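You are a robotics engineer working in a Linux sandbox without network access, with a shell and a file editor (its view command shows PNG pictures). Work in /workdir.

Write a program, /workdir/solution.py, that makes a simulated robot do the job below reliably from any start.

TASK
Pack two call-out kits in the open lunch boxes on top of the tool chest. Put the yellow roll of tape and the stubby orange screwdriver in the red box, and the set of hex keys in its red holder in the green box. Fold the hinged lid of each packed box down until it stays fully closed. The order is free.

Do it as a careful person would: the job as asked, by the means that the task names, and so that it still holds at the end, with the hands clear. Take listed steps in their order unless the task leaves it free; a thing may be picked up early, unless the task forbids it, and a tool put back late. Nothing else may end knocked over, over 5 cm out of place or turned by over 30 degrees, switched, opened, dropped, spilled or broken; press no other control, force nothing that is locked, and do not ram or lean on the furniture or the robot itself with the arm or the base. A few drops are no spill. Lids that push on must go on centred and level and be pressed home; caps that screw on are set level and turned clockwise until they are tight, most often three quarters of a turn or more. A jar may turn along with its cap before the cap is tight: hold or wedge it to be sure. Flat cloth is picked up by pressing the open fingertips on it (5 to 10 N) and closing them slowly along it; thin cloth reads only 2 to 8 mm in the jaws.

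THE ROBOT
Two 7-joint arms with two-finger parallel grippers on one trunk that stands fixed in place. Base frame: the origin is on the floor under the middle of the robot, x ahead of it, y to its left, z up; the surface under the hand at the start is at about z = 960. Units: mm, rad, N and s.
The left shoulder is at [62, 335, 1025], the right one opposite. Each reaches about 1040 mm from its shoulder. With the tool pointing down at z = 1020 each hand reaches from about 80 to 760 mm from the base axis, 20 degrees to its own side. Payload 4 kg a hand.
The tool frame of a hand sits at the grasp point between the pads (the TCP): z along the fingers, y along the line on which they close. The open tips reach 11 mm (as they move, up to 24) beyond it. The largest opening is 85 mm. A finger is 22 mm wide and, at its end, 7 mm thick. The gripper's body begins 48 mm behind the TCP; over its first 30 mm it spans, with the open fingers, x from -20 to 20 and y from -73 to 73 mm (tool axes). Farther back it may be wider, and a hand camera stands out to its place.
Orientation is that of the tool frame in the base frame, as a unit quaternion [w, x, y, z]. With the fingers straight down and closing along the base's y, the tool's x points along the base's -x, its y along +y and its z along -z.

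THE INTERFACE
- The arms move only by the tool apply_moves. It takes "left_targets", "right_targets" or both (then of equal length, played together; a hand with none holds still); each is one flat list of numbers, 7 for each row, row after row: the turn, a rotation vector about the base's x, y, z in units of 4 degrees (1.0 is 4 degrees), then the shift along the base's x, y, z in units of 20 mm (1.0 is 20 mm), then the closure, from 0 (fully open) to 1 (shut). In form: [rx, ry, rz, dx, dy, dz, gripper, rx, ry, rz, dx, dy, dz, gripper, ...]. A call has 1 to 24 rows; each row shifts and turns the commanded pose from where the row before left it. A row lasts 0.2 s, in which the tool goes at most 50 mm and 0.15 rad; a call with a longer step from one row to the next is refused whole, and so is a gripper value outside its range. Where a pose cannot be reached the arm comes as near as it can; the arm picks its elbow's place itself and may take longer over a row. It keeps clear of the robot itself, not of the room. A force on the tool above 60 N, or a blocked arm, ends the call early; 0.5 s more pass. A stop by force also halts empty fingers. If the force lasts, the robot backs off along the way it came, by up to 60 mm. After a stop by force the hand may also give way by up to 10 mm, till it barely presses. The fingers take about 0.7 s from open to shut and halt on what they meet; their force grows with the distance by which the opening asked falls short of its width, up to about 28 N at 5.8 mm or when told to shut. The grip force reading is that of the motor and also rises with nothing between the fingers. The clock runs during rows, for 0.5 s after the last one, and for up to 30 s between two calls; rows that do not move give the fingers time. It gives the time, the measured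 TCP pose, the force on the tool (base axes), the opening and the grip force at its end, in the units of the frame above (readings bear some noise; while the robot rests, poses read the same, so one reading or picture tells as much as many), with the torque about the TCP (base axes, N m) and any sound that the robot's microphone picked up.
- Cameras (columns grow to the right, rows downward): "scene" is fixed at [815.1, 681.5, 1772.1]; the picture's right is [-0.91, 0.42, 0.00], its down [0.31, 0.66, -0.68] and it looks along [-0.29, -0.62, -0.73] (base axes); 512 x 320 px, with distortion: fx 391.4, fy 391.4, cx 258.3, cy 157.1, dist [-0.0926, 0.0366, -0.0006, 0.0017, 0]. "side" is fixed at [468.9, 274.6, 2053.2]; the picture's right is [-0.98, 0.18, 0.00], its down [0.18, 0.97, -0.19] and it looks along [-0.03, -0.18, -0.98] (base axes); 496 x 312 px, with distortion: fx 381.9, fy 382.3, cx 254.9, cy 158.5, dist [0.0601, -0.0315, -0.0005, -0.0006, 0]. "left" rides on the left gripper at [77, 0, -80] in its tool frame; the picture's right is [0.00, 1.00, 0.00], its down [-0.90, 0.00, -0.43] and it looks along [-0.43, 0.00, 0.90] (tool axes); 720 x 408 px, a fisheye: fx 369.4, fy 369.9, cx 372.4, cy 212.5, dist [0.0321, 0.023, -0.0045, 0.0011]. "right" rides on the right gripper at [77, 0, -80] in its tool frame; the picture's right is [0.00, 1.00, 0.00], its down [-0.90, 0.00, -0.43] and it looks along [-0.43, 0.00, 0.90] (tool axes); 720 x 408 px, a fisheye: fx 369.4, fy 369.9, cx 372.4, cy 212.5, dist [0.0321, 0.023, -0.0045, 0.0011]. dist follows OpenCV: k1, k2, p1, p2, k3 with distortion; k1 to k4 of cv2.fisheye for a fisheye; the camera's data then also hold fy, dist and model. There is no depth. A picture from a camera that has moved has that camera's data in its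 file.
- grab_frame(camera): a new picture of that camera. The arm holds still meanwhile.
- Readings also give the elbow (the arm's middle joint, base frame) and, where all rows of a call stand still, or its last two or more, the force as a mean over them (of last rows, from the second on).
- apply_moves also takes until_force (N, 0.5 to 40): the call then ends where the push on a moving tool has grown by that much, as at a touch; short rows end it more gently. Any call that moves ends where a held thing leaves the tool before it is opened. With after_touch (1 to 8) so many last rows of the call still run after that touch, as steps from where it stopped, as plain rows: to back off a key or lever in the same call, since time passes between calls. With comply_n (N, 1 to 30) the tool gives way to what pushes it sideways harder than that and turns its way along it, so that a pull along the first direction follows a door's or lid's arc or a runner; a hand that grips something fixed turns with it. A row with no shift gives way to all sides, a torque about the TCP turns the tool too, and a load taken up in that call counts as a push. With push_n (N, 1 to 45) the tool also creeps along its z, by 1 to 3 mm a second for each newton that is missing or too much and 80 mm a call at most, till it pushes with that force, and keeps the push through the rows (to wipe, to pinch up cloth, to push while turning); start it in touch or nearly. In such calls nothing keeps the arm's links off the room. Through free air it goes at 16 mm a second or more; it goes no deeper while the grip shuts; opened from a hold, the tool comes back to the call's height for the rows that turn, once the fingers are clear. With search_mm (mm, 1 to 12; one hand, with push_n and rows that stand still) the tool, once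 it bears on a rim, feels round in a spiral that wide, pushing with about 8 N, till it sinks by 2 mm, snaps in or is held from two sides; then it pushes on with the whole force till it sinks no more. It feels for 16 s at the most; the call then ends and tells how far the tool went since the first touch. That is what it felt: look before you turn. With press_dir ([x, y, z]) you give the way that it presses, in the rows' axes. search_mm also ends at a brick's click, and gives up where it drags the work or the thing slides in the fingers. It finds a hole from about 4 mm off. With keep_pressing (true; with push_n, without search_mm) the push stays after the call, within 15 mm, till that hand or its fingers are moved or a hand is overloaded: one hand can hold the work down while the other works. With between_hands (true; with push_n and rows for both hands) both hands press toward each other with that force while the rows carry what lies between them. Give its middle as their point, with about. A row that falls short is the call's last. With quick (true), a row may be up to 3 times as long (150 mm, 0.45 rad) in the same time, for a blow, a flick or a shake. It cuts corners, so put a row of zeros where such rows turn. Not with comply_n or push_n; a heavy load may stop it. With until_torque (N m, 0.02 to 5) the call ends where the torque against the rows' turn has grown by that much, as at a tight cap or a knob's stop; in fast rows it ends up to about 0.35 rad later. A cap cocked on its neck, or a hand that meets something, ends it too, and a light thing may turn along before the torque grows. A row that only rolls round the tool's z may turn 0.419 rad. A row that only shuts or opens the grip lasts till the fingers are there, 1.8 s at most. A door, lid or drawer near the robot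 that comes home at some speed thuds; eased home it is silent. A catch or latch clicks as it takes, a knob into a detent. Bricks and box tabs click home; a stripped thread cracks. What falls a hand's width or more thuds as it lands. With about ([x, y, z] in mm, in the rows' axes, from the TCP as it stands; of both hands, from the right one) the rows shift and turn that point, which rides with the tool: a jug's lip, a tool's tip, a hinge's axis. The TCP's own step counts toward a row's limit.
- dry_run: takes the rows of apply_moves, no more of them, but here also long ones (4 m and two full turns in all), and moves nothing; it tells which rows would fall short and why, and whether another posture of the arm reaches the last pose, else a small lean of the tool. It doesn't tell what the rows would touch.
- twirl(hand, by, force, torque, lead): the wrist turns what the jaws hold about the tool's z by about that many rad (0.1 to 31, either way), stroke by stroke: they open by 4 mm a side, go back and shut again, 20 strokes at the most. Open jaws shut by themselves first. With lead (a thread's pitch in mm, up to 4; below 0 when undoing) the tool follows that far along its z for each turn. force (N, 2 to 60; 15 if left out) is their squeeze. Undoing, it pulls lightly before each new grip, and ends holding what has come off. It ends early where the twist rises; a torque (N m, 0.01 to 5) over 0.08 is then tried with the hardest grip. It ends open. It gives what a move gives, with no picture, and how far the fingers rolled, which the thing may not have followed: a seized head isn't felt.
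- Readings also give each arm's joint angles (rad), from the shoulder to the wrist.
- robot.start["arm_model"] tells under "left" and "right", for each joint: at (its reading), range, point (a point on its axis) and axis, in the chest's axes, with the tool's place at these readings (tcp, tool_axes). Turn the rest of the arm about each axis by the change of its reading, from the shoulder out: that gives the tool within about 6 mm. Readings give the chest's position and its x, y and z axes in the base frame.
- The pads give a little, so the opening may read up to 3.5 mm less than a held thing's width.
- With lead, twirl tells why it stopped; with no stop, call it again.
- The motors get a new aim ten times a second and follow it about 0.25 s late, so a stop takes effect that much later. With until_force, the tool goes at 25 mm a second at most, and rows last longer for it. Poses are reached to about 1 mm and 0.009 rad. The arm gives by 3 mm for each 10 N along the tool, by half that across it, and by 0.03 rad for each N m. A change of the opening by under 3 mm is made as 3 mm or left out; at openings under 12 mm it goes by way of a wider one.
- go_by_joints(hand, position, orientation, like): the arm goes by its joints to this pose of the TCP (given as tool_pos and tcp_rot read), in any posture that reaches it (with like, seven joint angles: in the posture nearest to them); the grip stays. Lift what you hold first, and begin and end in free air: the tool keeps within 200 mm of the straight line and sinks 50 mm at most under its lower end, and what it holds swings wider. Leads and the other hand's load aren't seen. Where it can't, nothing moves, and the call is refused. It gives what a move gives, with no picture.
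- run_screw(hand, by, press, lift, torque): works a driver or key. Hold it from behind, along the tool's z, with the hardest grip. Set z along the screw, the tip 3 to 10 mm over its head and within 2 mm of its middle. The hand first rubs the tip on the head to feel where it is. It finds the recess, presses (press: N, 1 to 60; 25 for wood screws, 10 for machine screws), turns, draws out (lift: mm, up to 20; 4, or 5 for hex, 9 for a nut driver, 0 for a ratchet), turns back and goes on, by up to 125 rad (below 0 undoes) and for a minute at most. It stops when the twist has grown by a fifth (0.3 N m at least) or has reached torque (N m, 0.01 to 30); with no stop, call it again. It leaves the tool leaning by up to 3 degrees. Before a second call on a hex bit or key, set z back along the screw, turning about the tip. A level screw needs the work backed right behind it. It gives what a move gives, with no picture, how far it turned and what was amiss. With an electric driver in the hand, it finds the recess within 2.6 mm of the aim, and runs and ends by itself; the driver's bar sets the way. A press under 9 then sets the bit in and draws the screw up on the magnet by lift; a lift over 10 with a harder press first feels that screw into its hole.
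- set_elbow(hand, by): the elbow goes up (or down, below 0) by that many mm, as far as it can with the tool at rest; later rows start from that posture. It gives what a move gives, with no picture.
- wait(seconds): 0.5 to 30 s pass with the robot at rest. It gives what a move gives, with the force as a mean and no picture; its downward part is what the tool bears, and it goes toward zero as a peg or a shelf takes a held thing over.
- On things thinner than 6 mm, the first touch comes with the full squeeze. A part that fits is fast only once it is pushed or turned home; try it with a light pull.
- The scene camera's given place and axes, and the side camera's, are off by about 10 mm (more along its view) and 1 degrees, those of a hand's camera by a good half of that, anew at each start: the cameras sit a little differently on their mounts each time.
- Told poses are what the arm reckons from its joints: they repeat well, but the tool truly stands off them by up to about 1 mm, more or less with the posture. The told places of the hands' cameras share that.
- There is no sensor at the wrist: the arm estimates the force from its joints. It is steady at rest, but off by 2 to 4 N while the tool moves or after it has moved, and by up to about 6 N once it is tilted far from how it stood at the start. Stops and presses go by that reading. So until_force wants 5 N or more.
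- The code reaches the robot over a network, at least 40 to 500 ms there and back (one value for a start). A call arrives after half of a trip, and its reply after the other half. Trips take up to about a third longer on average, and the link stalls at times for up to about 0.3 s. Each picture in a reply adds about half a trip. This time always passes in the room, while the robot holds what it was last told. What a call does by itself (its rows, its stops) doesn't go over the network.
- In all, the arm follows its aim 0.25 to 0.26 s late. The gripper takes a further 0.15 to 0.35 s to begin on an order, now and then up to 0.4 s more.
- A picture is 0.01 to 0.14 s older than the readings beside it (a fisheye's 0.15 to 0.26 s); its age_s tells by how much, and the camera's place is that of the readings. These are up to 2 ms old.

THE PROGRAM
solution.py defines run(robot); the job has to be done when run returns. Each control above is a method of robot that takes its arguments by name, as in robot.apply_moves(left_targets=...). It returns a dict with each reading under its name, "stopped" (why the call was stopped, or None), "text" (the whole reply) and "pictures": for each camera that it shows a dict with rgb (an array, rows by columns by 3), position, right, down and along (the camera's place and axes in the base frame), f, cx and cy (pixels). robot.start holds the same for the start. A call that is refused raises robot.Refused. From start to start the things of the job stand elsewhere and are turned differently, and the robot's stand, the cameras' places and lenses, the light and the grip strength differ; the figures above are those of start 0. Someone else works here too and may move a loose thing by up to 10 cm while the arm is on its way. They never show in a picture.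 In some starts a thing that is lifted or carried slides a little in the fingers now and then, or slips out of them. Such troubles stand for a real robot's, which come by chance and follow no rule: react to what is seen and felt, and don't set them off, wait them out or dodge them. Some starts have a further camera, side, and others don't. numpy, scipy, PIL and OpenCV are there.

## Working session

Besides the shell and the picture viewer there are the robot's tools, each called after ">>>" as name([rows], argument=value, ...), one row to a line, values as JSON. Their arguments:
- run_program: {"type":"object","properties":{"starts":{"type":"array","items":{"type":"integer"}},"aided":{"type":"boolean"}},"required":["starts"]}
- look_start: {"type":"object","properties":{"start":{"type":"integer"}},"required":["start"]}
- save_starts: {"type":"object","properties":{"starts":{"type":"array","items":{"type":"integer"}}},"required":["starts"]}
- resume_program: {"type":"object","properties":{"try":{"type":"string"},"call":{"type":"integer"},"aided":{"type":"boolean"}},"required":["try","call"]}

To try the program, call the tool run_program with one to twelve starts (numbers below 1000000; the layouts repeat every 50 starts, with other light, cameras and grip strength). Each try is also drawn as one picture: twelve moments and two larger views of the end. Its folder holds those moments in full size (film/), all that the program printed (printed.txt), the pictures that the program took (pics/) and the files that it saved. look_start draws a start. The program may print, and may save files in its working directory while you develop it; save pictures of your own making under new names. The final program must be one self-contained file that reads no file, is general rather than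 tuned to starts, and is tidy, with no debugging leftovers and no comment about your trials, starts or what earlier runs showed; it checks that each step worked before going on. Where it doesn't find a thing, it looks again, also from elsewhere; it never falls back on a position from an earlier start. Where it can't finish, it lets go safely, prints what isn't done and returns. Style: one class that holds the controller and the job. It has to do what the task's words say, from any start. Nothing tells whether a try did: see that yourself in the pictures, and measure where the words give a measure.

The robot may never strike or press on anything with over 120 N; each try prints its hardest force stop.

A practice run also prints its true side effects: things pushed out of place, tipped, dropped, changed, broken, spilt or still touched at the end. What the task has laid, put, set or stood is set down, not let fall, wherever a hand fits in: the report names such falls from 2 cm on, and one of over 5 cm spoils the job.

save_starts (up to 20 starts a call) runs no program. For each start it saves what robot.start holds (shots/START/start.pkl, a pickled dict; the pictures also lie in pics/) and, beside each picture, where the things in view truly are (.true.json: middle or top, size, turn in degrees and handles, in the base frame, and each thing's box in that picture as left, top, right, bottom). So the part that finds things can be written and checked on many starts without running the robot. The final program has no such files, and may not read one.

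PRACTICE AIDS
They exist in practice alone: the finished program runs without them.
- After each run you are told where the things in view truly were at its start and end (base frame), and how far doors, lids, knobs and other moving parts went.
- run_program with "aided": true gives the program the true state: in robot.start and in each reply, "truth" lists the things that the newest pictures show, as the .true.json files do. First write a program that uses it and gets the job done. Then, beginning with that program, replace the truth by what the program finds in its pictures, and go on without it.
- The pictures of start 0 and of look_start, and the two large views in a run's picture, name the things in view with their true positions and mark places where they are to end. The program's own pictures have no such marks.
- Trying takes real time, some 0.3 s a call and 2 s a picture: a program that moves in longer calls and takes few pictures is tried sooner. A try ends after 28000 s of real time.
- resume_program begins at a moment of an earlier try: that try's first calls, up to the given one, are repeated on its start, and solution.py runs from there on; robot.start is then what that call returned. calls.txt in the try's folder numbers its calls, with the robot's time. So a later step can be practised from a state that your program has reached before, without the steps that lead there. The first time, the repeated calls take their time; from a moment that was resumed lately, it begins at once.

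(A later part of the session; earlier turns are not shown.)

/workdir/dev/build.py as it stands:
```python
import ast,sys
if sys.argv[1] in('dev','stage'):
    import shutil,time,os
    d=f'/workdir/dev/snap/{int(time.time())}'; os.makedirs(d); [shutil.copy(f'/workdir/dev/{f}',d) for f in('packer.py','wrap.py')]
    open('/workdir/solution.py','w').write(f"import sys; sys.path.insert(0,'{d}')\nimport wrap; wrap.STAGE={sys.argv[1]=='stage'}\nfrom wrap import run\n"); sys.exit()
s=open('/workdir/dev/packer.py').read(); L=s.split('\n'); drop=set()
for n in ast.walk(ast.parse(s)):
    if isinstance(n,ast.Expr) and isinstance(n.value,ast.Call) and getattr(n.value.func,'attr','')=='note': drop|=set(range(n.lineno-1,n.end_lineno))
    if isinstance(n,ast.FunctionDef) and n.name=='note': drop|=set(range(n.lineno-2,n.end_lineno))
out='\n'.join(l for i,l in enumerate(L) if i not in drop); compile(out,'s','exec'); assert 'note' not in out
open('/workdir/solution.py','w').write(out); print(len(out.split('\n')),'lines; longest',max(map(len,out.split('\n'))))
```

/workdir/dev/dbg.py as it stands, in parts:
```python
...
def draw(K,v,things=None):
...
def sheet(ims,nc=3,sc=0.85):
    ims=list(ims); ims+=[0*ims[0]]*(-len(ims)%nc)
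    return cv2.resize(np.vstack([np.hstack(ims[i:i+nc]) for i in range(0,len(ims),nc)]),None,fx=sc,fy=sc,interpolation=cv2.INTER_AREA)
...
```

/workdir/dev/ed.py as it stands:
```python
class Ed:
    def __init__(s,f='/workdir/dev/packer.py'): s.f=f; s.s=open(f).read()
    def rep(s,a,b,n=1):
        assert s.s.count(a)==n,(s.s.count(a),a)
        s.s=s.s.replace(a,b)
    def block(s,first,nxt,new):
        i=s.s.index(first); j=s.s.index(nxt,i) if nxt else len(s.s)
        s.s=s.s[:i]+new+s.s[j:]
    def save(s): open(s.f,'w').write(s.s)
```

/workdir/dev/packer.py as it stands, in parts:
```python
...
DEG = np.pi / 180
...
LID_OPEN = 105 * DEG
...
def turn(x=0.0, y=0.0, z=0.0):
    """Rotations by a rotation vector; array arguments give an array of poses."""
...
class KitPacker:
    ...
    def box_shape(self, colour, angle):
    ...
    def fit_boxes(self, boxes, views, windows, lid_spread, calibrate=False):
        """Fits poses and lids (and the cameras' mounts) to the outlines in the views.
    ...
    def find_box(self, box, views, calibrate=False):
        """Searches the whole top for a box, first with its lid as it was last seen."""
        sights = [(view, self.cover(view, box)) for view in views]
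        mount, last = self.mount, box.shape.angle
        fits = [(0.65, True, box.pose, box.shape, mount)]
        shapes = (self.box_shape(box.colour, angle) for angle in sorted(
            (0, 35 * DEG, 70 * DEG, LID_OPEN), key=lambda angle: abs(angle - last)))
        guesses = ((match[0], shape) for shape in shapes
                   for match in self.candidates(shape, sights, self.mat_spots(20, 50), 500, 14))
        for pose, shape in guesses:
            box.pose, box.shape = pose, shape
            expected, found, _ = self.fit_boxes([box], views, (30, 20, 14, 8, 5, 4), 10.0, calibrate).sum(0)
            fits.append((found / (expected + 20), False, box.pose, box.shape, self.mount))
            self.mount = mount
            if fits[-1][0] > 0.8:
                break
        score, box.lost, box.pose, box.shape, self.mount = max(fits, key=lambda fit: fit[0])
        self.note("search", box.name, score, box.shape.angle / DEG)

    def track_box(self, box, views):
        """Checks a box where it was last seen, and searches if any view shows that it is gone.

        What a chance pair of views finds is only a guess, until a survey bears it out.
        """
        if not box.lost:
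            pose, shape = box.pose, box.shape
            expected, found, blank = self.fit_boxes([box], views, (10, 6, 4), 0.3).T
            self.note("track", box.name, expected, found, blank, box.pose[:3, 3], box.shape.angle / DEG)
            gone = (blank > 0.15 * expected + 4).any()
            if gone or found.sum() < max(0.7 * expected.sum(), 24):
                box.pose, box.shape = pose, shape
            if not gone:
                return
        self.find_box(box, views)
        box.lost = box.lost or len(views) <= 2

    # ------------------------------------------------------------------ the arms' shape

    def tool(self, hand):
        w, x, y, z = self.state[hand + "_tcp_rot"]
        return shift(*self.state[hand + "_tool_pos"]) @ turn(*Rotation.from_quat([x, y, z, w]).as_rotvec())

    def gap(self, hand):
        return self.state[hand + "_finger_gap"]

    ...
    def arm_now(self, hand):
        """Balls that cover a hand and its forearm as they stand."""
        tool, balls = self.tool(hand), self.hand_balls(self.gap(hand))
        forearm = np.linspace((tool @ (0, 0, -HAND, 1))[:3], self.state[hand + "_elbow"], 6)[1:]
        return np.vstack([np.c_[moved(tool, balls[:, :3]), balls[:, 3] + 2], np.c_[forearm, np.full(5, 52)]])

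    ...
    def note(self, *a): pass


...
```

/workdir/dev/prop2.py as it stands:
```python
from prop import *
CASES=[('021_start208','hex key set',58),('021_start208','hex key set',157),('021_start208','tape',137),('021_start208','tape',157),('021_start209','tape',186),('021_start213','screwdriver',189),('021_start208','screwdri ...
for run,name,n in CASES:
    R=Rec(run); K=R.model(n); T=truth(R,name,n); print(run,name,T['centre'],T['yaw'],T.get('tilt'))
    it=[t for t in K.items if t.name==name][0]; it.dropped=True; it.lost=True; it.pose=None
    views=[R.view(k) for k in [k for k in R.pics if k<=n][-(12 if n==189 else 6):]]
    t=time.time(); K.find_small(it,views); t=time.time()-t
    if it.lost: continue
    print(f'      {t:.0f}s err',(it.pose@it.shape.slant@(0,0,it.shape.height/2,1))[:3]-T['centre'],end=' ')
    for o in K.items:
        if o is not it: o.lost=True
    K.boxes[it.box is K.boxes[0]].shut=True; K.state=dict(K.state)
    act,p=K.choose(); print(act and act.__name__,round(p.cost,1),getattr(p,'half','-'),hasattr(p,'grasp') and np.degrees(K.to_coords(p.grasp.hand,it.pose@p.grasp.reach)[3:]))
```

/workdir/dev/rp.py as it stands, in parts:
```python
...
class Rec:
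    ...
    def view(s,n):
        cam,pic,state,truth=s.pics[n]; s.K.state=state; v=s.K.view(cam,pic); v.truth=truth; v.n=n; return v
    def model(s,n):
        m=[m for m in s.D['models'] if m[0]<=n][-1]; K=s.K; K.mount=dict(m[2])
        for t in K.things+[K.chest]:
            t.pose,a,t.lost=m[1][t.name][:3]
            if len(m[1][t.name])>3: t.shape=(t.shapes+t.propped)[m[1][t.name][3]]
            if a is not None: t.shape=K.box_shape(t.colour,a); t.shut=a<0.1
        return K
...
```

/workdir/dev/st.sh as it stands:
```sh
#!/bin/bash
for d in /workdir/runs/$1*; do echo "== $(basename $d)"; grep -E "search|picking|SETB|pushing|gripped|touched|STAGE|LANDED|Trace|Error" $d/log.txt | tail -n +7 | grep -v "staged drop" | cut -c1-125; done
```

>>> run_program(starts=[357,378,376,354,406,411,413,418], aided=true)

```text
start 357: the program ran to its end; ended at 499 s after 214 calls; force stops 0; side effects: none; picture: runs/025_start357/film.png
truly, at the start (base frame, mm): insulating tape middle [480.0, 84.0, 969.0], turned -47.0 degrees; lunch box middle [564.0, 235.0, 981.0], turned 176.0 degrees; stubby screwdriver middle [572.0, -20.0, 976.0], turned -9.0 degrees; lunch box lid middle [555.0, 123.0, 1070.0], turned to 105.0 degrees (shut 0.0, open 105.0); hex key set middle [698.0, -85.0, 974.0], turned 4.0 degrees; lunch box middle [612.0, -253.0, 981.0], turned 12.0 degrees; second lunch box lid middle [589.0, -144.0, 1070.0], turned to 105.0 degrees (shut 0.0, open 105.0)
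truly, at the end (base frame, mm): insulating tape middle [520.0, 239.0, 973.0], turned 175.0 degrees; lunch box middle [564.0, 235.0, 981.0], turned 176.0 degrees; stubby screwdriver middle [610.0, 240.0, 980.0], turned 41.0 degrees; lunch box lid middle [564.0, 238.0, 1027.0], turned to -0.0 degrees (shut 0.0, open 105.0); hex key set middle [617.0, -251.0, 978.0], turned 13.0 degrees; lunch box middle [616.0, -252.0, 981.0], turned 13.0 degrees; second lunch box lid middle [617.0, -255.0, 1027.0], turned to -0.0 degrees (shut 0.0, open 105.0)
truly, parts that move: lunch box lid turns from 0 (shut) to 105 (open) degrees: 105 at the start, -0 to 105 on the way, -0 at the end; second lunch box lid turns from 0 (shut) to 105 (open) degrees: 105 at the start, -0 to 105 on the way, -0 at the end; top tool chest drawer slides from 0 (shut) to 375 (open) mm: 0 at the start, 0 to 0 on the way, 0 at the end; second tool chest drawer slides from 0 (shut) to 375 (open) mm: 0 at the start, 0 to 0 on the way, 0 at the end; third tool chest drawer slides from 0 (shut) to 375 (open) mm: 0 at the start, 0 to 0 on the way, 0 at the end; fourth tool chest drawer slides from 0 (shut) to 375 (open) mm: 0 at the start, 0 to 0 on the way, 0 at the end; top left relay cabinet drawer slides from 0 (shut) to 125 (open) mm: 0 at the start, 0 to 0 on the way, 0 at the end; second left relay cabinet drawer slides from 0 (shut) to 125 (open) mm: 0 at the start, 0 to 0 on the way, 0 at the end
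Setback: the hex key set is not where it was.
Setback: the hex key set slipped out of the fingers.
Both kits are packed and shut.
shut [True, True] t 498.8

start 378: the program ran to its end; ended at 271 s after 145 calls; force stops 0; side effects: none; picture: runs/025_start378/film.png
truly, at the start (base frame, mm): insulating tape middle [586.0, 196.0, 969.0], turned -82.0 degrees; lunch box middle [758.0, 192.0, 981.0], turned -164.0 degrees; stubby screwdriver middle [560.0, 101.0, 976.0], turned -151.0 degrees; lunch box lid middle [788.0, 84.0, 1070.0], turned to 105.0 degrees (shut 0.0, open 105.0); hex key set middle [507.0, -28.0, 974.0], turned -29.0 degrees; lunch box middle [629.0, -246.0, 981.0], turned -117.0 degrees; second lunch box lid middle [728.0, -297.0, 1070.0], turned to 105.0 degrees (shut 0.0, open 105.0); top tool chest drawer middle [561.0, -50.0, 872.0], slid to 0.0 (shut 0.0, open 375.0)
truly, at the end (base frame, mm): insulating tape middle [800.0, 195.0, 973.0], turned -135.0 degrees; lunch box middle [758.0, 192.0, 981.0], turned -164.0 degrees; stubby screwdriver middle [710.0, 189.0, 980.0], turned 149.0 degrees; lunch box lid middle [757.0, 194.0, 1027.0], turned to -0.0 degrees (shut 0.0, open 105.0); hex key set middle [629.0, -248.0, 978.0], turned 63.0 degrees; lunch box middle [629.0, -246.0, 981.0], turned -117.0 degrees; second lunch box lid middle [626.0, -245.0, 1027.0], turned to -0.0 degrees (shut 0.0, open 105.0)
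truly, parts that move: lunch box lid turns from 0 (shut) to 105 (open) degrees: 105 at the start, -0 to 105 on the way, -0 at the end; second lunch box lid turns from 0 (shut) to 105 (open) degrees: 105 at the start, -0 to 105 on the way, -0 at the end; top tool chest drawer slides from 0 (shut) to 375 (open) mm: 0 at the start, 0 to 0 on the way, 0 at the end; top left relay cabinet drawer slides from 0 (shut) to 125 (open) mm: 0 at the start, 0 to 0 on the way, 0 at the end; second left relay cabinet drawer slides from 0 (shut) to 125 (open) mm: 0 at the start, 0 to 0 on the way, 0 at the end; third left relay cabinet drawer slides from 0 (shut) to 125 (open) mm: 0 at the start, 0 to 0 on the way, 0 at the end; top second relay cabinet drawer slides from 0 (shut) to 125 (open) mm: 0 at the start, 0 to 0 on the way, 0 at the end; second second relay cabinet drawer slides from 0 (shut) to 125 (open) mm: 0 at the start, 0 to 0 on the way, 0 at the end
Both kits are packed and shut.
shut [True, True] t 270.7

start 376: the program ran to its end; ended at 334 s after 152 calls; force stops 0; side effects: none; picture: runs/025_start376/film.png
truly, at the start (base frame, mm): insulating tape middle [540.0, 337.0, 969.0], turned -85.0 degrees; lunch box middle [715.0, 269.0, 981.0], turned -32.0 degrees; stubby screwdriver middle [692.0, 90.0, 976.0], turned 74.0 degrees; lunch box lid middle [775.0, 363.0, 1070.0], turned to 105.0 degrees (shut 0.0, open 105.0); hex key set middle [448.0, -111.0, 974.0], turned 95.0 degrees; lunch box middle [710.0, -93.0, 981.0], turned 3.0 degrees; second lunch box lid middle [704.0, 19.0, 1070.0], turned to 105.0 degrees (shut 0.0, open 105.0); top tool chest drawer middle [511.0, 50.0, 872.0], slid to 0.0 (shut 0.0, open 375.0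)
truly, at the end (base frame, mm): insulating tape middle [760.0, 254.0, 973.0], turned 18.0 degrees; lunch box middle [716.0, 269.0, 981.0], turned -32.0 degrees; stubby screwdriver middle [673.0, 282.0, 980.0], turned -168.0 degrees; lunch box lid middle [715.0, 267.0, 1027.0], turned to -0.0 degrees (shut 0.0, open 105.0); hex key set middle [711.0, -96.0, 978.0], turned 3.0 degrees; lunch box middle [710.0, -93.0, 981.0], turned 3.0 degrees; second lunch box lid middle [710.0, -96.0, 1027.0], turned to -0.0 degrees (shut 0.0, open 105.0)
truly, parts that move: lunch box lid turns from 0 (shut) to 105 (open) degrees: 105 at the start, -0 to 105 on the way, -0 at the end; second lunch box lid turns from 0 (shut) to 105 (open) degrees: 105 at the start, -0 to 105 on the way, -0 at the end; top tool chest drawer slides from 0 (shut) to 375 (open) mm: 0 at the start, 0 to 0 on the way, 0 at the end; top left relay cabinet drawer slides from 0 (shut) to 125 (open) mm: 0 at the start, 0 to 0 on the way, 0 at the end; top second relay cabinet drawer slides from 0 (shut) to 125 (open) mm: 0 at the start, 0 to 0 on the way, 0 at the end; label printer lid turns from 0 (shut) to 92 (open) degrees: -0 at the start, -0 to -0 on the way, -0 at the end; shredder lid turns from 0 (shut) to 92 (open) degrees: -0 at the start, -0 to -0 on the way, -0 at the end
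Setback: the green box is not as it was.
Both kits are packed and shut.
shut [True, True] t 334.1

start 354: the program ran to its end; ended at 292 s after 149 calls; force stops 0; side effects: none; picture: runs/025_start354/film.png
truly, at the start (base frame, mm): insulating tape middle [449.0, -19.0, 969.0], turned 43.0 degrees; lunch box middle [495.0, 229.0, 981.0], turned 4.0 degrees; stubby screwdriver middle [663.0, -54.0, 976.0], turned 14.0 degrees; lunch box lid middle [486.0, 340.0, 1070.0], turned to 105.0 degrees (shut 0.0, open 105.0); hex key set middle [450.0, -231.0, 974.0], turned 70.0 degrees; lunch box middle [623.0, -229.0, 981.0], turned -29.0 degrees; second lunch box lid middle [677.0, -131.0, 1070.0], turned to 105.0 degrees (shut 0.0, open 105.0); top tool chest drawer middle [511.0, 0.0, 872.0], slid to 0.0 (shut 0.0, open 375.0)
truly, at the end (base frame, mm): insulating tape middle [449.0, 236.0, 973.0], turned 3.0 degrees; lunch box middle [495.0, 229.0, 981.0], turned 5.0 degrees; stubby screwdriver middle [536.0, 244.0, 980.0], turned 53.0 degrees; lunch box lid middle [496.0, 226.0, 1027.0], turned to -0.0 degrees (shut 0.0, open 105.0); hex key set middle [622.0, -228.0, 978.0], turned -29.0 degrees; lunch box middle [623.0, -229.0, 981.0], turned -29.0 degrees; second lunch box lid middle [622.0, -232.0, 1027.0], turned to -0.0 degrees (shut 0.0, open 105.0)
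truly, parts that move: lunch box lid turns from 0 (shut) to 105 (open) degrees: 105 at the start, -0 to 105 on the way, -0 at the end; second lunch box lid turns from 0 (shut) to 105 (open) degrees: 105 at the start, -0 to 105 on the way, -0 at the end; top tool chest drawer slides from 0 (shut) to 375 (open) mm: 0 at the start, 0 to 0 on the way, 0 at the end; top left relay cabinet drawer slides from 0 (shut) to 125 (open) mm: 0 at the start, 0 to 0 on the way, 0 at the end; second left relay cabinet drawer slides from 0 (shut) to 125 (open) mm: 0 at the start, 0 to 0 on the way, 0 at the end; top second relay cabinet drawer slides from 0 (shut) to 125 (open) mm: 0 at the start, 0 to 0 on the way, 0 at the end; third left relay cabinet drawer slides from 0 (shut) to 125 (open) mm: 0 at the start, 0 to 0 on the way, 0 at the end; second second relay cabinet drawer slides from 0 (shut) to 125 (open) mm: 0 at the start, 0 to 0 on the way, 0 at the end
Both kits are packed and shut.
shut [True, True] t 292.2

start 406: the program ran to its end; ended at 276 s after 147 calls; force stops 0; side effects: none; picture: runs/025_start406/film.png
truly, at the start (base frame, mm): insulating tape middle [440.0, -204.0, 969.0], turned 92.0 degrees; lunch box middle [696.0, 142.0, 981.0], turned -162.0 degrees; stubby screwdriver middle [574.0, -136.0, 976.0], turned 2.0 degrees; lunch box lid middle [731.0, 36.0, 1070.0], turned to 105.0 degrees (shut 0.0, open 105.0); hex key set middle [534.0, -82.0, 974.0], turned 179.0 degrees; lunch box middle [643.0, -313.0, 981.0], turned -179.0 degrees; second lunch box lid middle [644.0, -425.0, 1070.0], turned to 105.0 degrees (shut 0.0, open 105.0); top tool chest drawer middle [511.0, -50.0, 872.0], slid to 0.0 (shut 0.0,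 open 375.0)
truly, at the end (base frame, mm): insulating tape middle [655.0, 120.0, 973.0], turned -10.0 degrees; lunch box middle [697.0, 142.0, 981.0], turned -162.0 degrees; stubby screwdriver middle [739.0, 148.0, 980.0], turned -26.0 degrees; lunch box lid middle [696.0, 144.0, 1027.0], turned to -0.0 degrees (shut 0.0, open 105.0); hex key set middle [643.0, -313.0, 978.0], turned -180.0 degrees; lunch box middle [643.0, -313.0, 981.0], turned -179.0 degrees; second lunch box lid middle [643.0, -310.0, 1027.0], turned to -0.0 degrees (shut 0.0, open 105.0)
truly, parts that move: lunch box lid turns from 0 (shut) to 105 (open) degrees: 105 at the start, -0 to 105 on the way, -0 at the end; second lunch box lid turns from 0 (shut) to 105 (open) degrees: 105 at the start, -0 to 105 on the way, -0 at the end; top tool chest drawer slides from 0 (shut) to 375 (open) mm: 0 at the start, 0 to 0 on the way, 0 at the end; second tool chest drawer slides from 0 (shut) to 375 (open) mm: 0 at the start, 0 to 0 on the way, 0 at the end; top second relay cabinet drawer slides from 0 (shut) to 125 (open) mm: 0 at the start, 0 to 0 on the way, 0 at the end; top third relay cabinet drawer slides from 0 (shut) to 125 (open) mm: 0 at the start, 0 to 0 on the way, 0 at the end; top left relay cabinet drawer slides from 0 (shut) to 125 (open) mm: 0 at the start, 0 to 0 on the way, 0 at the end; second left relay cabinet drawer slides from 0 (shut) to 125 (open) mm: 0 at the start, 0 to 0 on the way, 0 at the end
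Both kits are packed and shut.
shut [True, True] t 276.0

start 411: the program ran to its end; ended at 285 s after 146 calls; force stops 0; side effects: none; picture: runs/025_start411/film.png
truly, at the start (base frame, mm): insulating tape middle [443.0, 179.0, 969.0], turned 107.0 degrees; lunch box middle [726.0, 240.0, 981.0], turned 8.0 degrees; stubby screwdriver middle [463.0, 25.0, 976.0], turned 140.0 degrees; lunch box lid middle [711.0, 351.0, 1070.0], turned to 105.0 degrees (shut 0.0, open 105.0); hex key set middle [453.0, -146.0, 974.0], turned -88.0 degrees; lunch box middle [663.0, -229.0, 981.0], turned 28.0 degrees; second lunch box lid middle [610.0, -130.0, 1070.0], turned to 105.0 degrees (shut 0.0, open 105.0); top tool chest drawer middle [511.0, 0.0, 872.0], slid to 0.0 (shut 0.0, open 375.0); wheel socket middle [683.0, 0.0, 980.0], turned -90.0 degrees
truly, at the end (base frame, mm): insulating tape middle [771.0, 236.0, 973.0], turned 39.0 degrees; lunch box middle [726.0, 240.0, 981.0], turned 8.0 degrees; stubby screwdriver middle [679.0, 243.0, 980.0], turned 141.0 degrees; lunch box lid middle [726.0, 237.0, 1027.0], turned to -0.0 degrees (shut 0.0, open 105.0); hex key set middle [664.0, -230.0, 978.0], turned 29.0 degrees; lunch box middle [663.0, -229.0, 981.0], turned 28.0 degrees; second lunch box lid middle [664.0, -232.0, 1027.0], turned to -0.0 degrees (shut 0.0, open 105.0)
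truly, parts that move: lunch box lid turns from 0 (shut) to 105 (open) degrees: 105 at the start, -0 to 105 on the way, -0 at the end; second lunch box lid turns from 0 (shut) to 105 (open) degrees: 105 at the start, -0 to 105 on the way, -0 at the end; top tool chest drawer slides from 0 (shut) to 375 (open) mm: 0 at the start, 0 to 0 on the way, 0 at the end; top left relay cabinet drawer slides from 0 (shut) to 125 (open) mm: 0 at the start, 0 to 0 on the way, 0 at the end; top second relay cabinet drawer slides from 0 (shut) to 125 (open) mm: 0 at the start, 0 to 0 on the way, 0 at the end; shredder lid turns from 0 (shut) to 92 (open) degrees: -0 at the start, -0 to -0 on the way, -0 at the end
Both kits are packed and shut.
shut [True, True] t 285.2

start 413: the program ran to its end; ended at 464 s after 263 calls; force stops 0; side effects: none; picture: runs/025_start413/film.png
truly, at the start (base frame, mm): insulating tape middle [401.0, 185.0, 969.0], turned -166.0 degrees; lunch box middle [680.0, 260.0, 981.0], turned -105.0 degrees; stubby screwdriver middle [481.0, 193.0, 976.0], turned 89.0 degrees; lunch box lid middle [788.0, 231.0, 1070.0], turned to 105.0 degrees (shut 0.0, open 105.0); hex key set middle [429.0, 44.0, 974.0], turned 84.0 degrees; lunch box middle [539.0, -152.0, 981.0], turned 167.0 degrees; second lunch box lid middle [513.0, -261.0, 1070.0], turned to 105.0 degrees (shut 0.0, open 105.0); top tool chest drawer middle [461.0, 50.0, 872.0], slid to 0.0 (shut 0.0, open 375.0)
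truly, at the end (base frame, mm): insulating tape middle [702.0, 300.0, 973.0], turned -176.0 degrees; lunch box middle [680.0, 260.0, 981.0], turned -105.0 degrees; stubby screwdriver middle [659.0, 219.0, 980.0], turned -151.0 degrees; lunch box lid middle [677.0, 261.0, 1027.0], turned to -0.0 degrees (shut 0.0, open 105.0); hex key set middle [539.0, -151.0, 978.0], turned -14.0 degrees; lunch box middle [539.0, -152.0, 981.0], turned 167.0 degrees; second lunch box lid middle [540.0, -149.0, 1027.0], turned to -0.0 degrees (shut 0.0, open 105.0)
truly, parts that move: lunch box lid turns from 0 (shut) to 105 (open) degrees: 105 at the start, -0 to 105 on the way, -0 at the end; second lunch box lid turns from 0 (shut) to 105 (open) degrees: 105 at the start, -0 to 105 on the way, -0 at the end; top tool chest drawer slides from 0 (shut) to 375 (open) mm: 0 at the start, 0 to 0 on the way, 0 at the end; second left relay cabinet drawer slides from 0 (shut) to 125 (open) mm: 0 at the start, 0 to 0 on the way, 0 at the end; third left relay cabinet drawer slides from 0 (shut) to 125 (open) mm: 0 at the start, 0 to 0 on the way, 0 at the end; top left relay cabinet drawer slides from 0 (shut) to 125 (open) mm: 0 at the start, 0 to 0 on the way, 0 at the end; top second relay cabinet drawer slides from 0 (shut) to 125 (open) mm: 0 at the start, 0 to 0 on the way, 0 at the end; second second relay cabinet drawer slides from 0 (shut) to 125 (open) mm: 0 at the start, 0 to 0 on the way, 0 at the end
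Setback: the tape is not where it was.
Setback: the screwdriver slipped out of the fingers.
Setback: the tape slipped out of the fingers.
Both kits are packed and shut.
shut [True, True] t 464.2

start 418: the program ran to its end; ended at 362 s after 175 calls; force stops 0; side effects: none; picture: runs/025_start418/film.png
truly, at the start (base frame, mm): insulating tape middle [372.0, 143.0, 969.0], turned 57.0 degrees; lunch box middle [650.0, 201.0, 981.0], turned -82.0 degrees; stubby screwdriver middle [561.0, -10.0, 976.0], turned 109.0 degrees; lunch box lid middle [761.0, 216.0, 1070.0], turned to 105.0 degrees (shut 0.0, open 105.0); hex key set middle [396.0, -97.0, 974.0], turned -103.0 degrees; lunch box middle [553.0, -213.0, 981.0], turned 117.0 degrees; second lunch box lid middle [453.0, -263.0, 1070.0], turned to 105.0 degrees (shut 0.0, open 105.0); top tool chest drawer middle [461.0, 0.0, 872.0], slid to 0.0 (shut 0.0, open 375.0)
truly, at the end (base frame, mm): insulating tape middle [656.0, 249.0, 973.0], turned -70.0 degrees; lunch box middle [650.0, 201.0, 981.0], turned -82.0 degrees; stubby screwdriver middle [646.0, 153.0, 980.0], turned -128.0 degrees; lunch box lid middle [648.0, 200.0, 1027.0], turned to -0.0 degrees (shut 0.0, open 105.0); hex key set middle [553.0, -211.0, 978.0], turned 116.0 degrees; lunch box middle [553.0, -213.0, 981.0], turned 117.0 degrees; second lunch box lid middle [555.0, -212.0, 1027.0], turned to -0.0 degrees (shut 0.0, open 105.0)
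truly, parts that move: lunch box lid turns from 0 (shut) to 105 (open) degrees: 105 at the start, -0 to 105 on the way, -0 at the end; second lunch box lid turns from 0 (shut) to 105 (open) degrees: 105 at the start, -0 to 105 on the way, -0 at the end; top tool chest drawer slides from 0 (shut) to 375 (open) mm: 0 at the start, 0 to 0 on the way, 0 at the end; top left relay cabinet drawer slides from 0 (shut) to 125 (open) mm: 0 at the start, 0 to 0 on the way, 0 at the end; second left relay cabinet drawer slides from 0 (shut) to 125 (open) mm: 0 at the start, 0 to 0 on the way, 0 at the end; third left relay cabinet drawer slides from 0 (shut) to 125 (open) mm: 0 at the start, 0 to 0 on the way, 0 at the end; second tool chest drawer slides from 0 (shut) to 375 (open) mm: 0 at the start, 0 to 0 on the way, 0 at the end; top second relay cabinet drawer slides from 0 (shut) to 125 (open) mm: 0 at the start, 0 to 0 on the way, 0 at the end
Both kits are packed and shut.
shut [True, True] t 362.2
```

```bash
cd /workdir/dev; python3 summ.py 025 | cut -c1-200; grep -B16 -A14 "not as it was" ../runs/025_start376/log.txt | grep -v -E " mv |route" | cut -c1-160; ./st.sh 025_start418; ./st.sh 025_start357
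```

```text
025_start354 first [0.95, 0.97, 0.84, 0.88, 0.83, 0.81] srch 6 cost [1.0, 1.1, 1.8] fold [1.09, 0.9] held [1.9, 0.4, 1.7] [0.0, 0.0, 0.0] touch ['1.31', '1.04', '0.81'] press ['2.23T', '0.92T'] room 2
025_start357 first [0.96, 0.93, 0.98, 0.93, 0.78, 0.91] srch 8 cost [0.8, 5.5, 3.0, 4.7, 1.6] fold [0.87, 0.91] held [1.3, 0.6, 3.4] [1.0, 2.0, 1.0] touch ['0.90', '2.19', '-2.50'] press ['0.92T', '1.
       100   240s  pushing hex key set left 8.76 [107.7 -52.9   0. ] [  40.2  -19.5 -105.7]
       123   302s SETBACK RuntimeError('the hex key set is not where it was')
       142   329s    !! apply_moves stopped: stopped in row 20 (right hand): the held thing left the tool; the commanded pose is now th []
       142   334s    load at [ 612.9 -252.6 1033.2] gap 0.00
       143   336s SETBACK RuntimeError('the hex key set slipped out of the fingers')
025_start376 first [0.85, 0.96, 0.91, 0.87, 0.87, 0.67] srch 6 cost [0.7, 1.8, 1.9] fold [1.42, 1.35, 1.53] held [1.2, 1.4, 0.7] [1.0, 0.0, 9.0] touch ['0.51', '2.00', '1.15'] press ['0.38T', '2.18T']
        54   127s SETBACK RuntimeError('the green box is not as it was')
025_start378 first [0.93, 0.96, 0.84, 0.88, 0.86, 0.92] srch 6 cost [0.6, 1.2, 1.9] fold [2.01, 1.21] held [1.0, 0.8, 3.1] [0.0, 1.0, 2.0] touch ['0.60', '0.81', '4.40'] press ['1.23T', '2.48T'] room 
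025_start406 first [0.95, 0.91, 0.98, 0.88, 0.77, 0.92] srch 6 cost [1.9, 3.0, 1.6] fold [0.91, 1.06] held [1.2, 1.3, 2.3] [1.0, 0.0, 1.0] touch ['2.72', '1.24', '0.11'] press ['1.83T', '1.98T'] room 
025_start411 first [0.87, 0.96, 0.88, 0.9, 0.84, 0.89] srch 6 cost [0.7, 1.2, 1.7] fold [0.89, 0.97] held [2.9, 0.7, 3.5] [0.0, 0.0, 0.0] touch ['0.54', '1.04', '2.10'] press ['1.88T', '1.58T'] room 1
025_start413 first [0.88, 0.96, 0.87, 0.86, 0.9, 0.92] srch 11 cost [0.4, 1.4, 0.9, 0.9, 1.4, 1.5] fold [0.82, 2.46] held [0.9, 1.5, 1.3] [0.0, 0.0, 1.0] touch ['1.50', '1.61', '0.90'] press ['2.13T',
        78   152s SETBACK RuntimeError('the tape is not where it was')
       118   215s    !! apply_moves stopped: stopped in row 5 (left hand): the held thing left the tool; the commanded pose is now the  []
       118   216s    load at [480.6 193.9 995.5] gap 0.00
       119   217s SETBACK RuntimeError('the screwdriver slipped out of the fingers')
       189   329s    !! apply_moves stopped: stopped in row 6 (left hand): the held thing left the tool; the commanded pose is now the  []
       189   331s    load at [ 459.9  294.1 1028.8] gap 0.00
       190   332s SETBACK RuntimeError('the tape slipped out of the fingers')
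025_start418 first [0.91, 0.93, 0.82, 0.91, 0.92, 0.89] srch 8 cost [0.8, 1.0, 2.6] fold [1.0, 2.55] held [0.7, 1.0, 2.4] [0.0, 1.0, 0.0] touch ['0.04', '0.81', '1.80'] press ['1.43T', '1.13T'] room 2
 49   116s    track tape 0.95 1.00 [540.9 337.1 960. ] False
 49   116s    track screwdriver 0.79 0.55 [691.8  91.5 960. ] False
 49   116s    track hex key set 0.97 1.00 [709.4 -98.3 963. ] True
 49   116s    track socket 0.20 0.26 [779.5  41.8 960. ] False
 49   116s    err red b[ 0.1 -0.4 -0.4] green[-0.7 -2.8  0.3] tape[-0.1  0.1  0. ] screw[-0.5  0.5  2.7] hex k[-1.6 -2.3 -0.2] socke[ 0.5 -0.2  0. ]
 49   116s  folding green box right 1.42 [ 29.9 -33.9 -13.6]
 54   127s    track red box [112  34] [112  34] [0 0] [714.9 268.3 960. ] 105.09
 54   127s    track green box [58 36] [57 36] [0 0] [715.3 -99.5 960. ] 105.66
 54   127s    track tape 0.95 1.00 [540.4 337.1 960. ] False
 54   127s    track screwdriver 0.93 1.00 [692.   90.4 960. ] False
 54   127s    track hex key set 0.22 0.00 [ 715.5 -102.   963. ] False
 54   127s    track socket 0.76 1.00 [775.   48.3 960. ] False
 54   127s    err red b[-0.1 -0.7 -0.3] green[ 5.3 -6.5  2.5] tape[-0.1  0.1  0. ] screw[-0.5  0.5  2.7] hex k[ 4.5 -6.   1.9] socke[ 0.5 -0.2  0. ]
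 54   127s SETBACK RuntimeError('the green box is not as it was')
 57   130s    track red box [112  34] [112  34] [0 0] [714.9 268.3 960. ] 105.17
 57   130s    track green box [57 36] [56 36] [0 0] [ 715.9 -100.2  960. ] 105.78
 57   130s    track tape 0.95 1.00 [540.9 337.1 960. ] False
 57   130s    track screwdriver 0.90 1.00 [692.   90.4 960. ] False
 57   130s    track hex key set 0.22 0.00 [ 716.2 -102.6  963. ] False
 57   130s    track socket 0.76 1.00 [775.   48.3 960. ] False
 57   130s    err red b[-0.1 -0.7 -0.3] green[ 5.9 -7.2  2.8] tape[-0.1  0.1  0. ] screw[-0.5  0.5  2.7] hex k[ 5.2 -6.6  2.2] socke[ 0.5 -0.2  0. ]
 57   130s  folding green box right 1.35 [ 32.4 -36.  -25.8]
 61   136s    track red box [112  27] [112  27] [0 0] [714.9 268.4 960. ] 105.10
 61   136s    track green box [53 42] [51 39] [0 0] [716.  -99.9 960. ] 105.80
 61   136s    track tape 0.95 1.00 [540.9 337.1 960. ] False
 61   136s    track screwdriver 0.94 1.00 [691.5  90.5 960. ] False
== 025_start418
 21    46s  picking hex key set right 0 0.47 0.32 -10.00 0.00 0.00 68 [ 1.4  5.9 69.7]
 36    80s  gripped hex key set 36.00
 45   100s  touched 0.04
 73   161s  picking screwdriver left 1 0.32 0.64 20.00 0.00 -25.00 68 [ 0.  0. 70.]
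 88   186s  gripped screwdriver 35.70
 97   206s  touched 0.81
102   211s  picking tape left 0 1.66 0.90 -20.00 0.00 0.00 85.00 [23.9  0.  65.8]
116   232s  gripped tape 62.10
125   252s  touched 1.80
143   289s    search green box 0.75 2.33
165   336s    search green box 0.89 2.79
== 025_start357
 21    51s  picking screwdriver left -1 0.22 0.60 0.00 0.00 -21.00 68 [ 0.  0. 70.]
 37    93s  gripped screwdriver 35.60
 45   113s  touched 0.90
 50   119s  picking tape left 0 2.43 3.07 -30.00 0.00 0.00 80 [-15.7  -9.1  67.6]
 66   155s  gripped tape 60.40
 75   181s  touched 2.19
100   240s  pushing hex key set left 8.76 [107.7 -52.9   0. ] [  40.2  -19.5 -105.7]
112   278s  picking hex key set right 0 2.66 0.30 28.00 0.00 16.00 68 [ 0.  0. 70.]
123   302s SETBACK RuntimeError('the hex key set is not where it was')
127   307s  picking hex key set right 0 4.37 0.30 28.00 0.00 32.00 68 [ 0.  0. 70.]
140   327s  gripped hex key set 36.00
143   336s SETBACK RuntimeError('the hex key set slipped out of the fingers')
167   386s    search green box 0.86 105.06
167   386s    search hex key set 0.67 1.00 [ 676.8 -250.4  963. ] h28/0.45 slant -24
167   386s  picking hex key set right 0 1.35 0.21 0.00 0.00 0.00 68 [-14.2   3.4  68.5]
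182   422s  gripped hex key set 36.00
189   439s  touched -2.50
```

```bash
cd /workdir/dev; awk '$1==143' ../runs/025_start418/log.txt | cut -c1-150; cat > t2.py <<'E'
from rp import *
ims=[]
for run,n,m in [('025_start418',142,140),('025_start418',143,140),('025_start376',53,49),('025_start376',54,49)]:
    R=Rec(run); K=R.model(m); b=K.boxes[1]; im=draw(K,R.view(n),[b]); ims.append(im)
cv2.imwrite('/tmp/a.png',sheet(ims,2,0.8))
E
OMP_NUM_THREADS=1 python3 t2.py
```

```text
143   289s    track red box [67 98] [64 71] [0 0] [649.5 202.2 960. ] 0.22
143   289s    track green box [35 85] [20 85] [15  0] [ 553.2 -211.6  960. ] 2.20
143   289s    search green box 0.75 2.33
143   289s    track socket 0.72 1.00 [706.5   2.5 960. ] False
143   289s    err red b[-0.5  1.2  0.4] green[ 0.2  1.4 -0.3] tape[-0.7  1.6 -0. ] screw[0.1 0.6 0.8] hex k[0.6 0.8 0.7] socke[-0.5  2.5  0. ]
```

View /tmp/a.png

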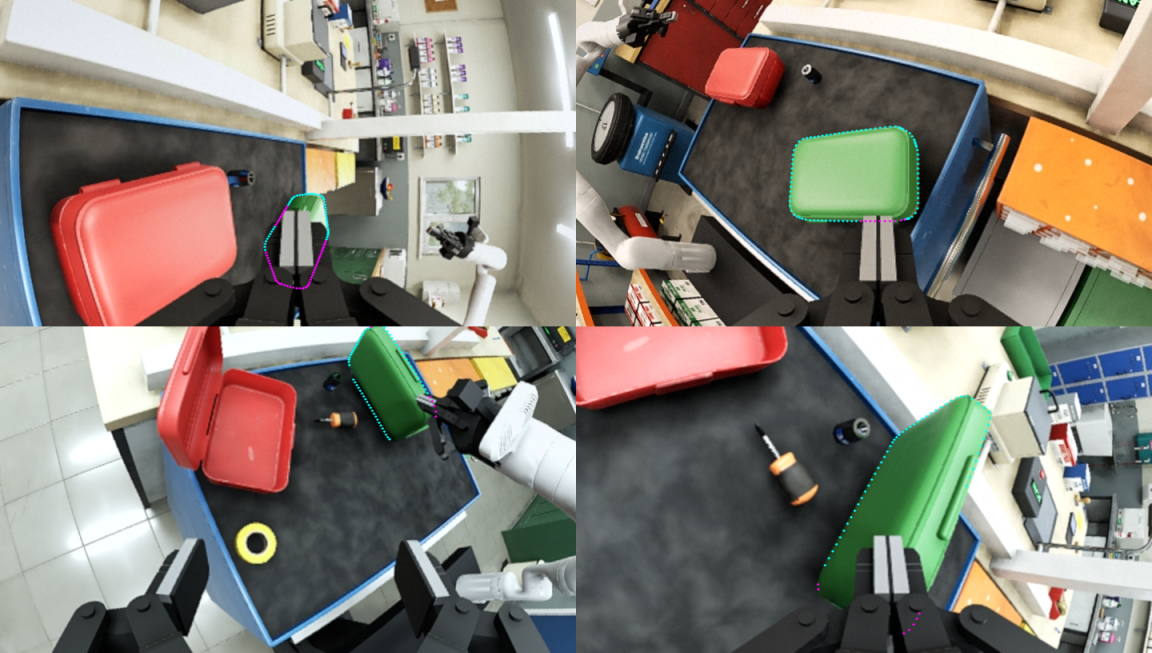

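```bash
cd /workdir/dev; python3 - <<'E'
from ed import Ed
e=Ed()
e.rep('''balls[:, 3] + 2], np.c_[forearm''','''balls[:, 3] + 4], np.c_[forearm''')
e.block('''    def track_box(self, box, views):''','''    # ------------------------------------------------------------------ the arms' shape''','''    def track_box(self, box, views):
        """Checks a box where it was last seen, follows a small shift, and searches if a view shows it gone.

        What a chance pair of views finds is only a guess, until a survey bears it out.
        """
        if not box.lost:
            pose, shape = box.pose, box.shape
            matched = self.fit_boxes([box], views, (2,), 0.3)[:, 1].sum()
            expected, found, blank = self.fit_boxes([box], views, (10, 6, 4), 0.3).T
            self.note("track", box.name, matched, expected, found, blank, box.pose[:3, 3], box.shape.angle / DEG)
            gone = (blank > 0.15 * expected + 4).any()
            if gone or found.sum() < max(0.7 * expected.sum(), 1.1 * matched + 8, 24):
                box.pose, box.shape = pose, shape
            if not gone:
                return
        self.find_box(box, views)
        box.lost = box.lost or len(views) <= 2

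''')
e.save()
E
cat > bx.py <<'E'
from rp import *
import os
from multiprocessing import Pool
def one(run):
    R=Rec(run); out=[]; ns=[m[0] for m in R.D['models']]; notes=[]; R.K.note=lambda *a:notes.append(a); mine={}
    for prev,n in zip(ns,ns[1:]):
        ks=[k for k in R.pics if prev<k<=n]
        if len(ks) not in(2,6): continue
        K=R.model(prev); before={b.name:(b.pose,b.shape) for b in K.boxes}
        K=R.model(n); views=[R.view(k) for k in ks]
        for b in K.boxes:
            if b.lost: continue
            T=[t for v in views for t in v.truth or [] if t['name']=='lunch box' and np.linalg.norm(b.pose[:2,3]-t['centre'][:2])<100]
            err=lambda P:np.linalg.norm(P[:2,3]-T[-1]['centre'][:2])+1.8*abs((np.degrees(np.arctan2(P[1,0],P[0,0]))-T[-1]['yaw']+180)%360-180) if T else -1
            old=err(b.pose); down=b.shape.angle<0.5; pose,shape=b.pose,b.shape
            b.pose,sh=mine.get(b.name,before[b.name]); b.shape=K.box_shape(b.colour,0) if down and sh.angle>0.5 else sh
            p0=b.pose; notes.clear(); K.track_box(b,views); mine[b.name]=b.pose,b.shape
            out.append((run,n,b.name,old,err(b.pose),b.pose is not p0,len(notes)>1,down,notes[0][2:6]))
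            b.pose,b.shape,b.lost=pose,shape,False
    return out
if __name__=='__main__':
    runs=[os.path.basename(d) for p in('018','019','020','023','024','025') for d in sorted(glob.glob(f'/workdir/runs/{p}*'))]
    with Pool(2) as p: res=sum(p.map(one,runs,1),[])
    pickle.dump(res,open('/tmp/bx.pkl','wb')); r=np.array([x[3:7] for x in res if x[3]>=0],float)
    print(len(res),'old',np.percentile(r[:,0],[50,90,99,100]),'new',np.percentile(r[:,1],[50,90,99,100]),'changed',r[:,2].sum(),'searches',r[:,3].sum())
    seen=set()
    for x in sorted(res,key=lambda x:-x[4]-100*x[6]):
        if (x[0],x[2]) not in seen and len(seen)<14: seen.add((x[0],x[2])); print(*map(fmt,x))
E
time OMP_NUM_THREADS=1 python3 bx.py
```

```text
2301 old [  1.8   3.2   5.2 325. ] new [1.5 2.5 4.  7. ] changed 49.0 searches 0.0
025_start357 146 green box 1.29 7.03 False False False (87 [52 43] [52 42] [0 1])
023_start222 236 green box 4.58 6.43 False False False (117 [89 44] [88 44] [0 0])
025_start376 31 green box 5.58 4.99 True False False (61 [65 18] [64 17] [0 0])
023_start227 197 red box 1.59 4.98 False False False (104 [44 67] [44 57] [0 0])
023_start260 263 green box 2.11 4.75 False False True (151 [72 95] [72 90] [0 0])
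023_start283 158 green box 1.86 3.98 True False True (62 [ 0 79] [ 0 78] [0 0])
020_start130 27 red box 3.95 3.95 False False False (48 [ 0 92] [ 0 48] [0 0])
020_start132 46 red box 2.60 3.69 False False False (108 [36 87] [36 73] [0 0])
025_start354 31 red box 3.46 3.58 True False False (87 [111   0] [111   0] [0 0])
019_start125 93 red box 2.47 2.92 False False False (122 [49 74] [48 74] [0 0])
025_start378 109 green box 2.22 2.82 True False True (64 [ 0 85] [ 0 83] [0 0])
019_start123 111 red box 2.74 2.77 True False True (67 [83  0] [83  0] [0 0])
020_start130 27 green box 2.01 2.74 False False False (127 [  0 128] [  0 128] [0 0])
020_start133 92 green box 1.34 2.72 True False True (69 [ 0 84] [ 0 84] [0 0])
real	2m34.298s
user	4m55.935s
sys	0m1.971s
```

```bash
cd /workdir/dev; python3 - <<'E'
from ed import Ed
e=Ed()
e.rep('''        mount, last = self.mount, box.shape.angle
        fits = [(0.65, True, box.pose, box.shape, mount)]
        shapes = (self.box_shape(box.colour, angle) for angle in sorted(
            (0, 35 * DEG, 70 * DEG, LID_OPEN), key=lambda angle: abs(angle - last)))
''','''        mount, last = self.mount, box.pose
        fits = [(0.65, True, last, box.shape, mount)]
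        angles = sorted((0, 35 * DEG, 70 * DEG, LID_OPEN), key=lambda angle: abs(angle - box.shape.angle))
        shapes = (self.box_shape(box.colour, angle) for angle in angles)
''')
e.rep('''        for pose, shape in guesses:
            box.pose, box.shape = pose, shape
''','''        for pose, shape in guesses:
            if shape.angle == 0 and last is not None and pose[:3, 0] @ last[:3, 0] < 0:
                pose = pose @ turn(z=np.pi)     # the outline of a closed box does not tell its front from its back
            box.pose, box.shape = pose, shape
''')
e.save()
E
cat > t3.py <<'E'
from rp import *
R=Rec('025_start418')
K=R.model(140); views=[R.view(k) for k in [k for k in R.pics if k<=165][-6:]]; b=K.boxes[1]; print(b.pose[:2])
for s in range(3):
    K.rng=np.random.default_rng(s); b.lost=True; t=time.time(); K.track_box(b,views); print(b.lost,b.pose[:2].ravel(),time.time()-t)
E
OMP_NUM_THREADS=1 python3 t3.py; OMP_NUM_THREADS=1 python3 prop2.py 2>&1 | grep -v search | cut -c1-150; cp packer.py packer_v5.py; python3 build.py dev
```

```text
[[  -0.5   -0.9    0.   553.3]
 [   0.9   -0.5    0.  -211.5]]
      search green box 0.88 2.65
False [  -0.5   -0.9    0.   552.9    0.9   -0.5    0.  -212.8] 1.1032516956329346
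      search green box 0.88 2.65
False [  -0.5   -0.9    0.   552.9    0.9   -0.5    0.  -212.8] 1.1825225353240967
      search green box 0.88 2.65
False [  -0.5   -0.9    0.   552.9    0.9   -0.5    0.  -212.8] 1.1656379699707031
021_start208 hex key set [567.0, -190.0, 995.0] -169.0 25
      7s err [-1.2  1.4 -2.5] pick 2.1 0 [33.9 -3.2  5.3]
021_start208 hex key set [567.0, -190.0, 995.0] -169.0 25
      6s err [-0.6  1.2 -2.5] pick 2.2 0 [33.9 -3.1  5.3]
021_start208 tape [603.0, 326.0, 993.0] -173.0 48
      2s err [-0.7  0.5 -1.5] pick 7.0 0 [-4.5 23.6  0.4]
021_start208 tape [603.0, 326.0, 993.0] -173.0 48
      2s err [-0.7  0.5 -1.5] pick 7.1 0 [-4.5 23.6  0.4]
021_start209 tape [599.0, 243.0, 990.0] -70.0 90
      2s err [-1.7 -1.1  1. ] pick 5.1 0 [ 39.9  22.8 150.2]
021_start213 screwdriver [583.0, 264.0, 996.0] 171.0 42
      6s err [ 3.2 -1.2 -0.5] pick 3.0 0 [26.  -0.2  0.4]
021_start208 screwdriver [451.0, 336.0, 974.0] -57.0 78
      3s err [-3.7 -2.8  2.5] pick 4.1 0 [-2.3 21.7 59.1]
020_start126 hex key set [448.0, -112.0, 974.0] 95.0 0
      6s err [1.3 1.2 0. ] pick 0.7 0 [  8.3  18.2 -65.5]
020_start127 tape [603.0, 169.0, 969.0] 24.0 0
      2s err [-0.5  0.7  0.5] pick 2.6 0 [ 24.4  26.5 -47.3]
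020_start134 hex key set [468.0, -207.0, 974.0] -131.0 0
      7s err [0.4 1.3 0. ] pick 0.5 0 [  8.5   5.3 -32. ]
```

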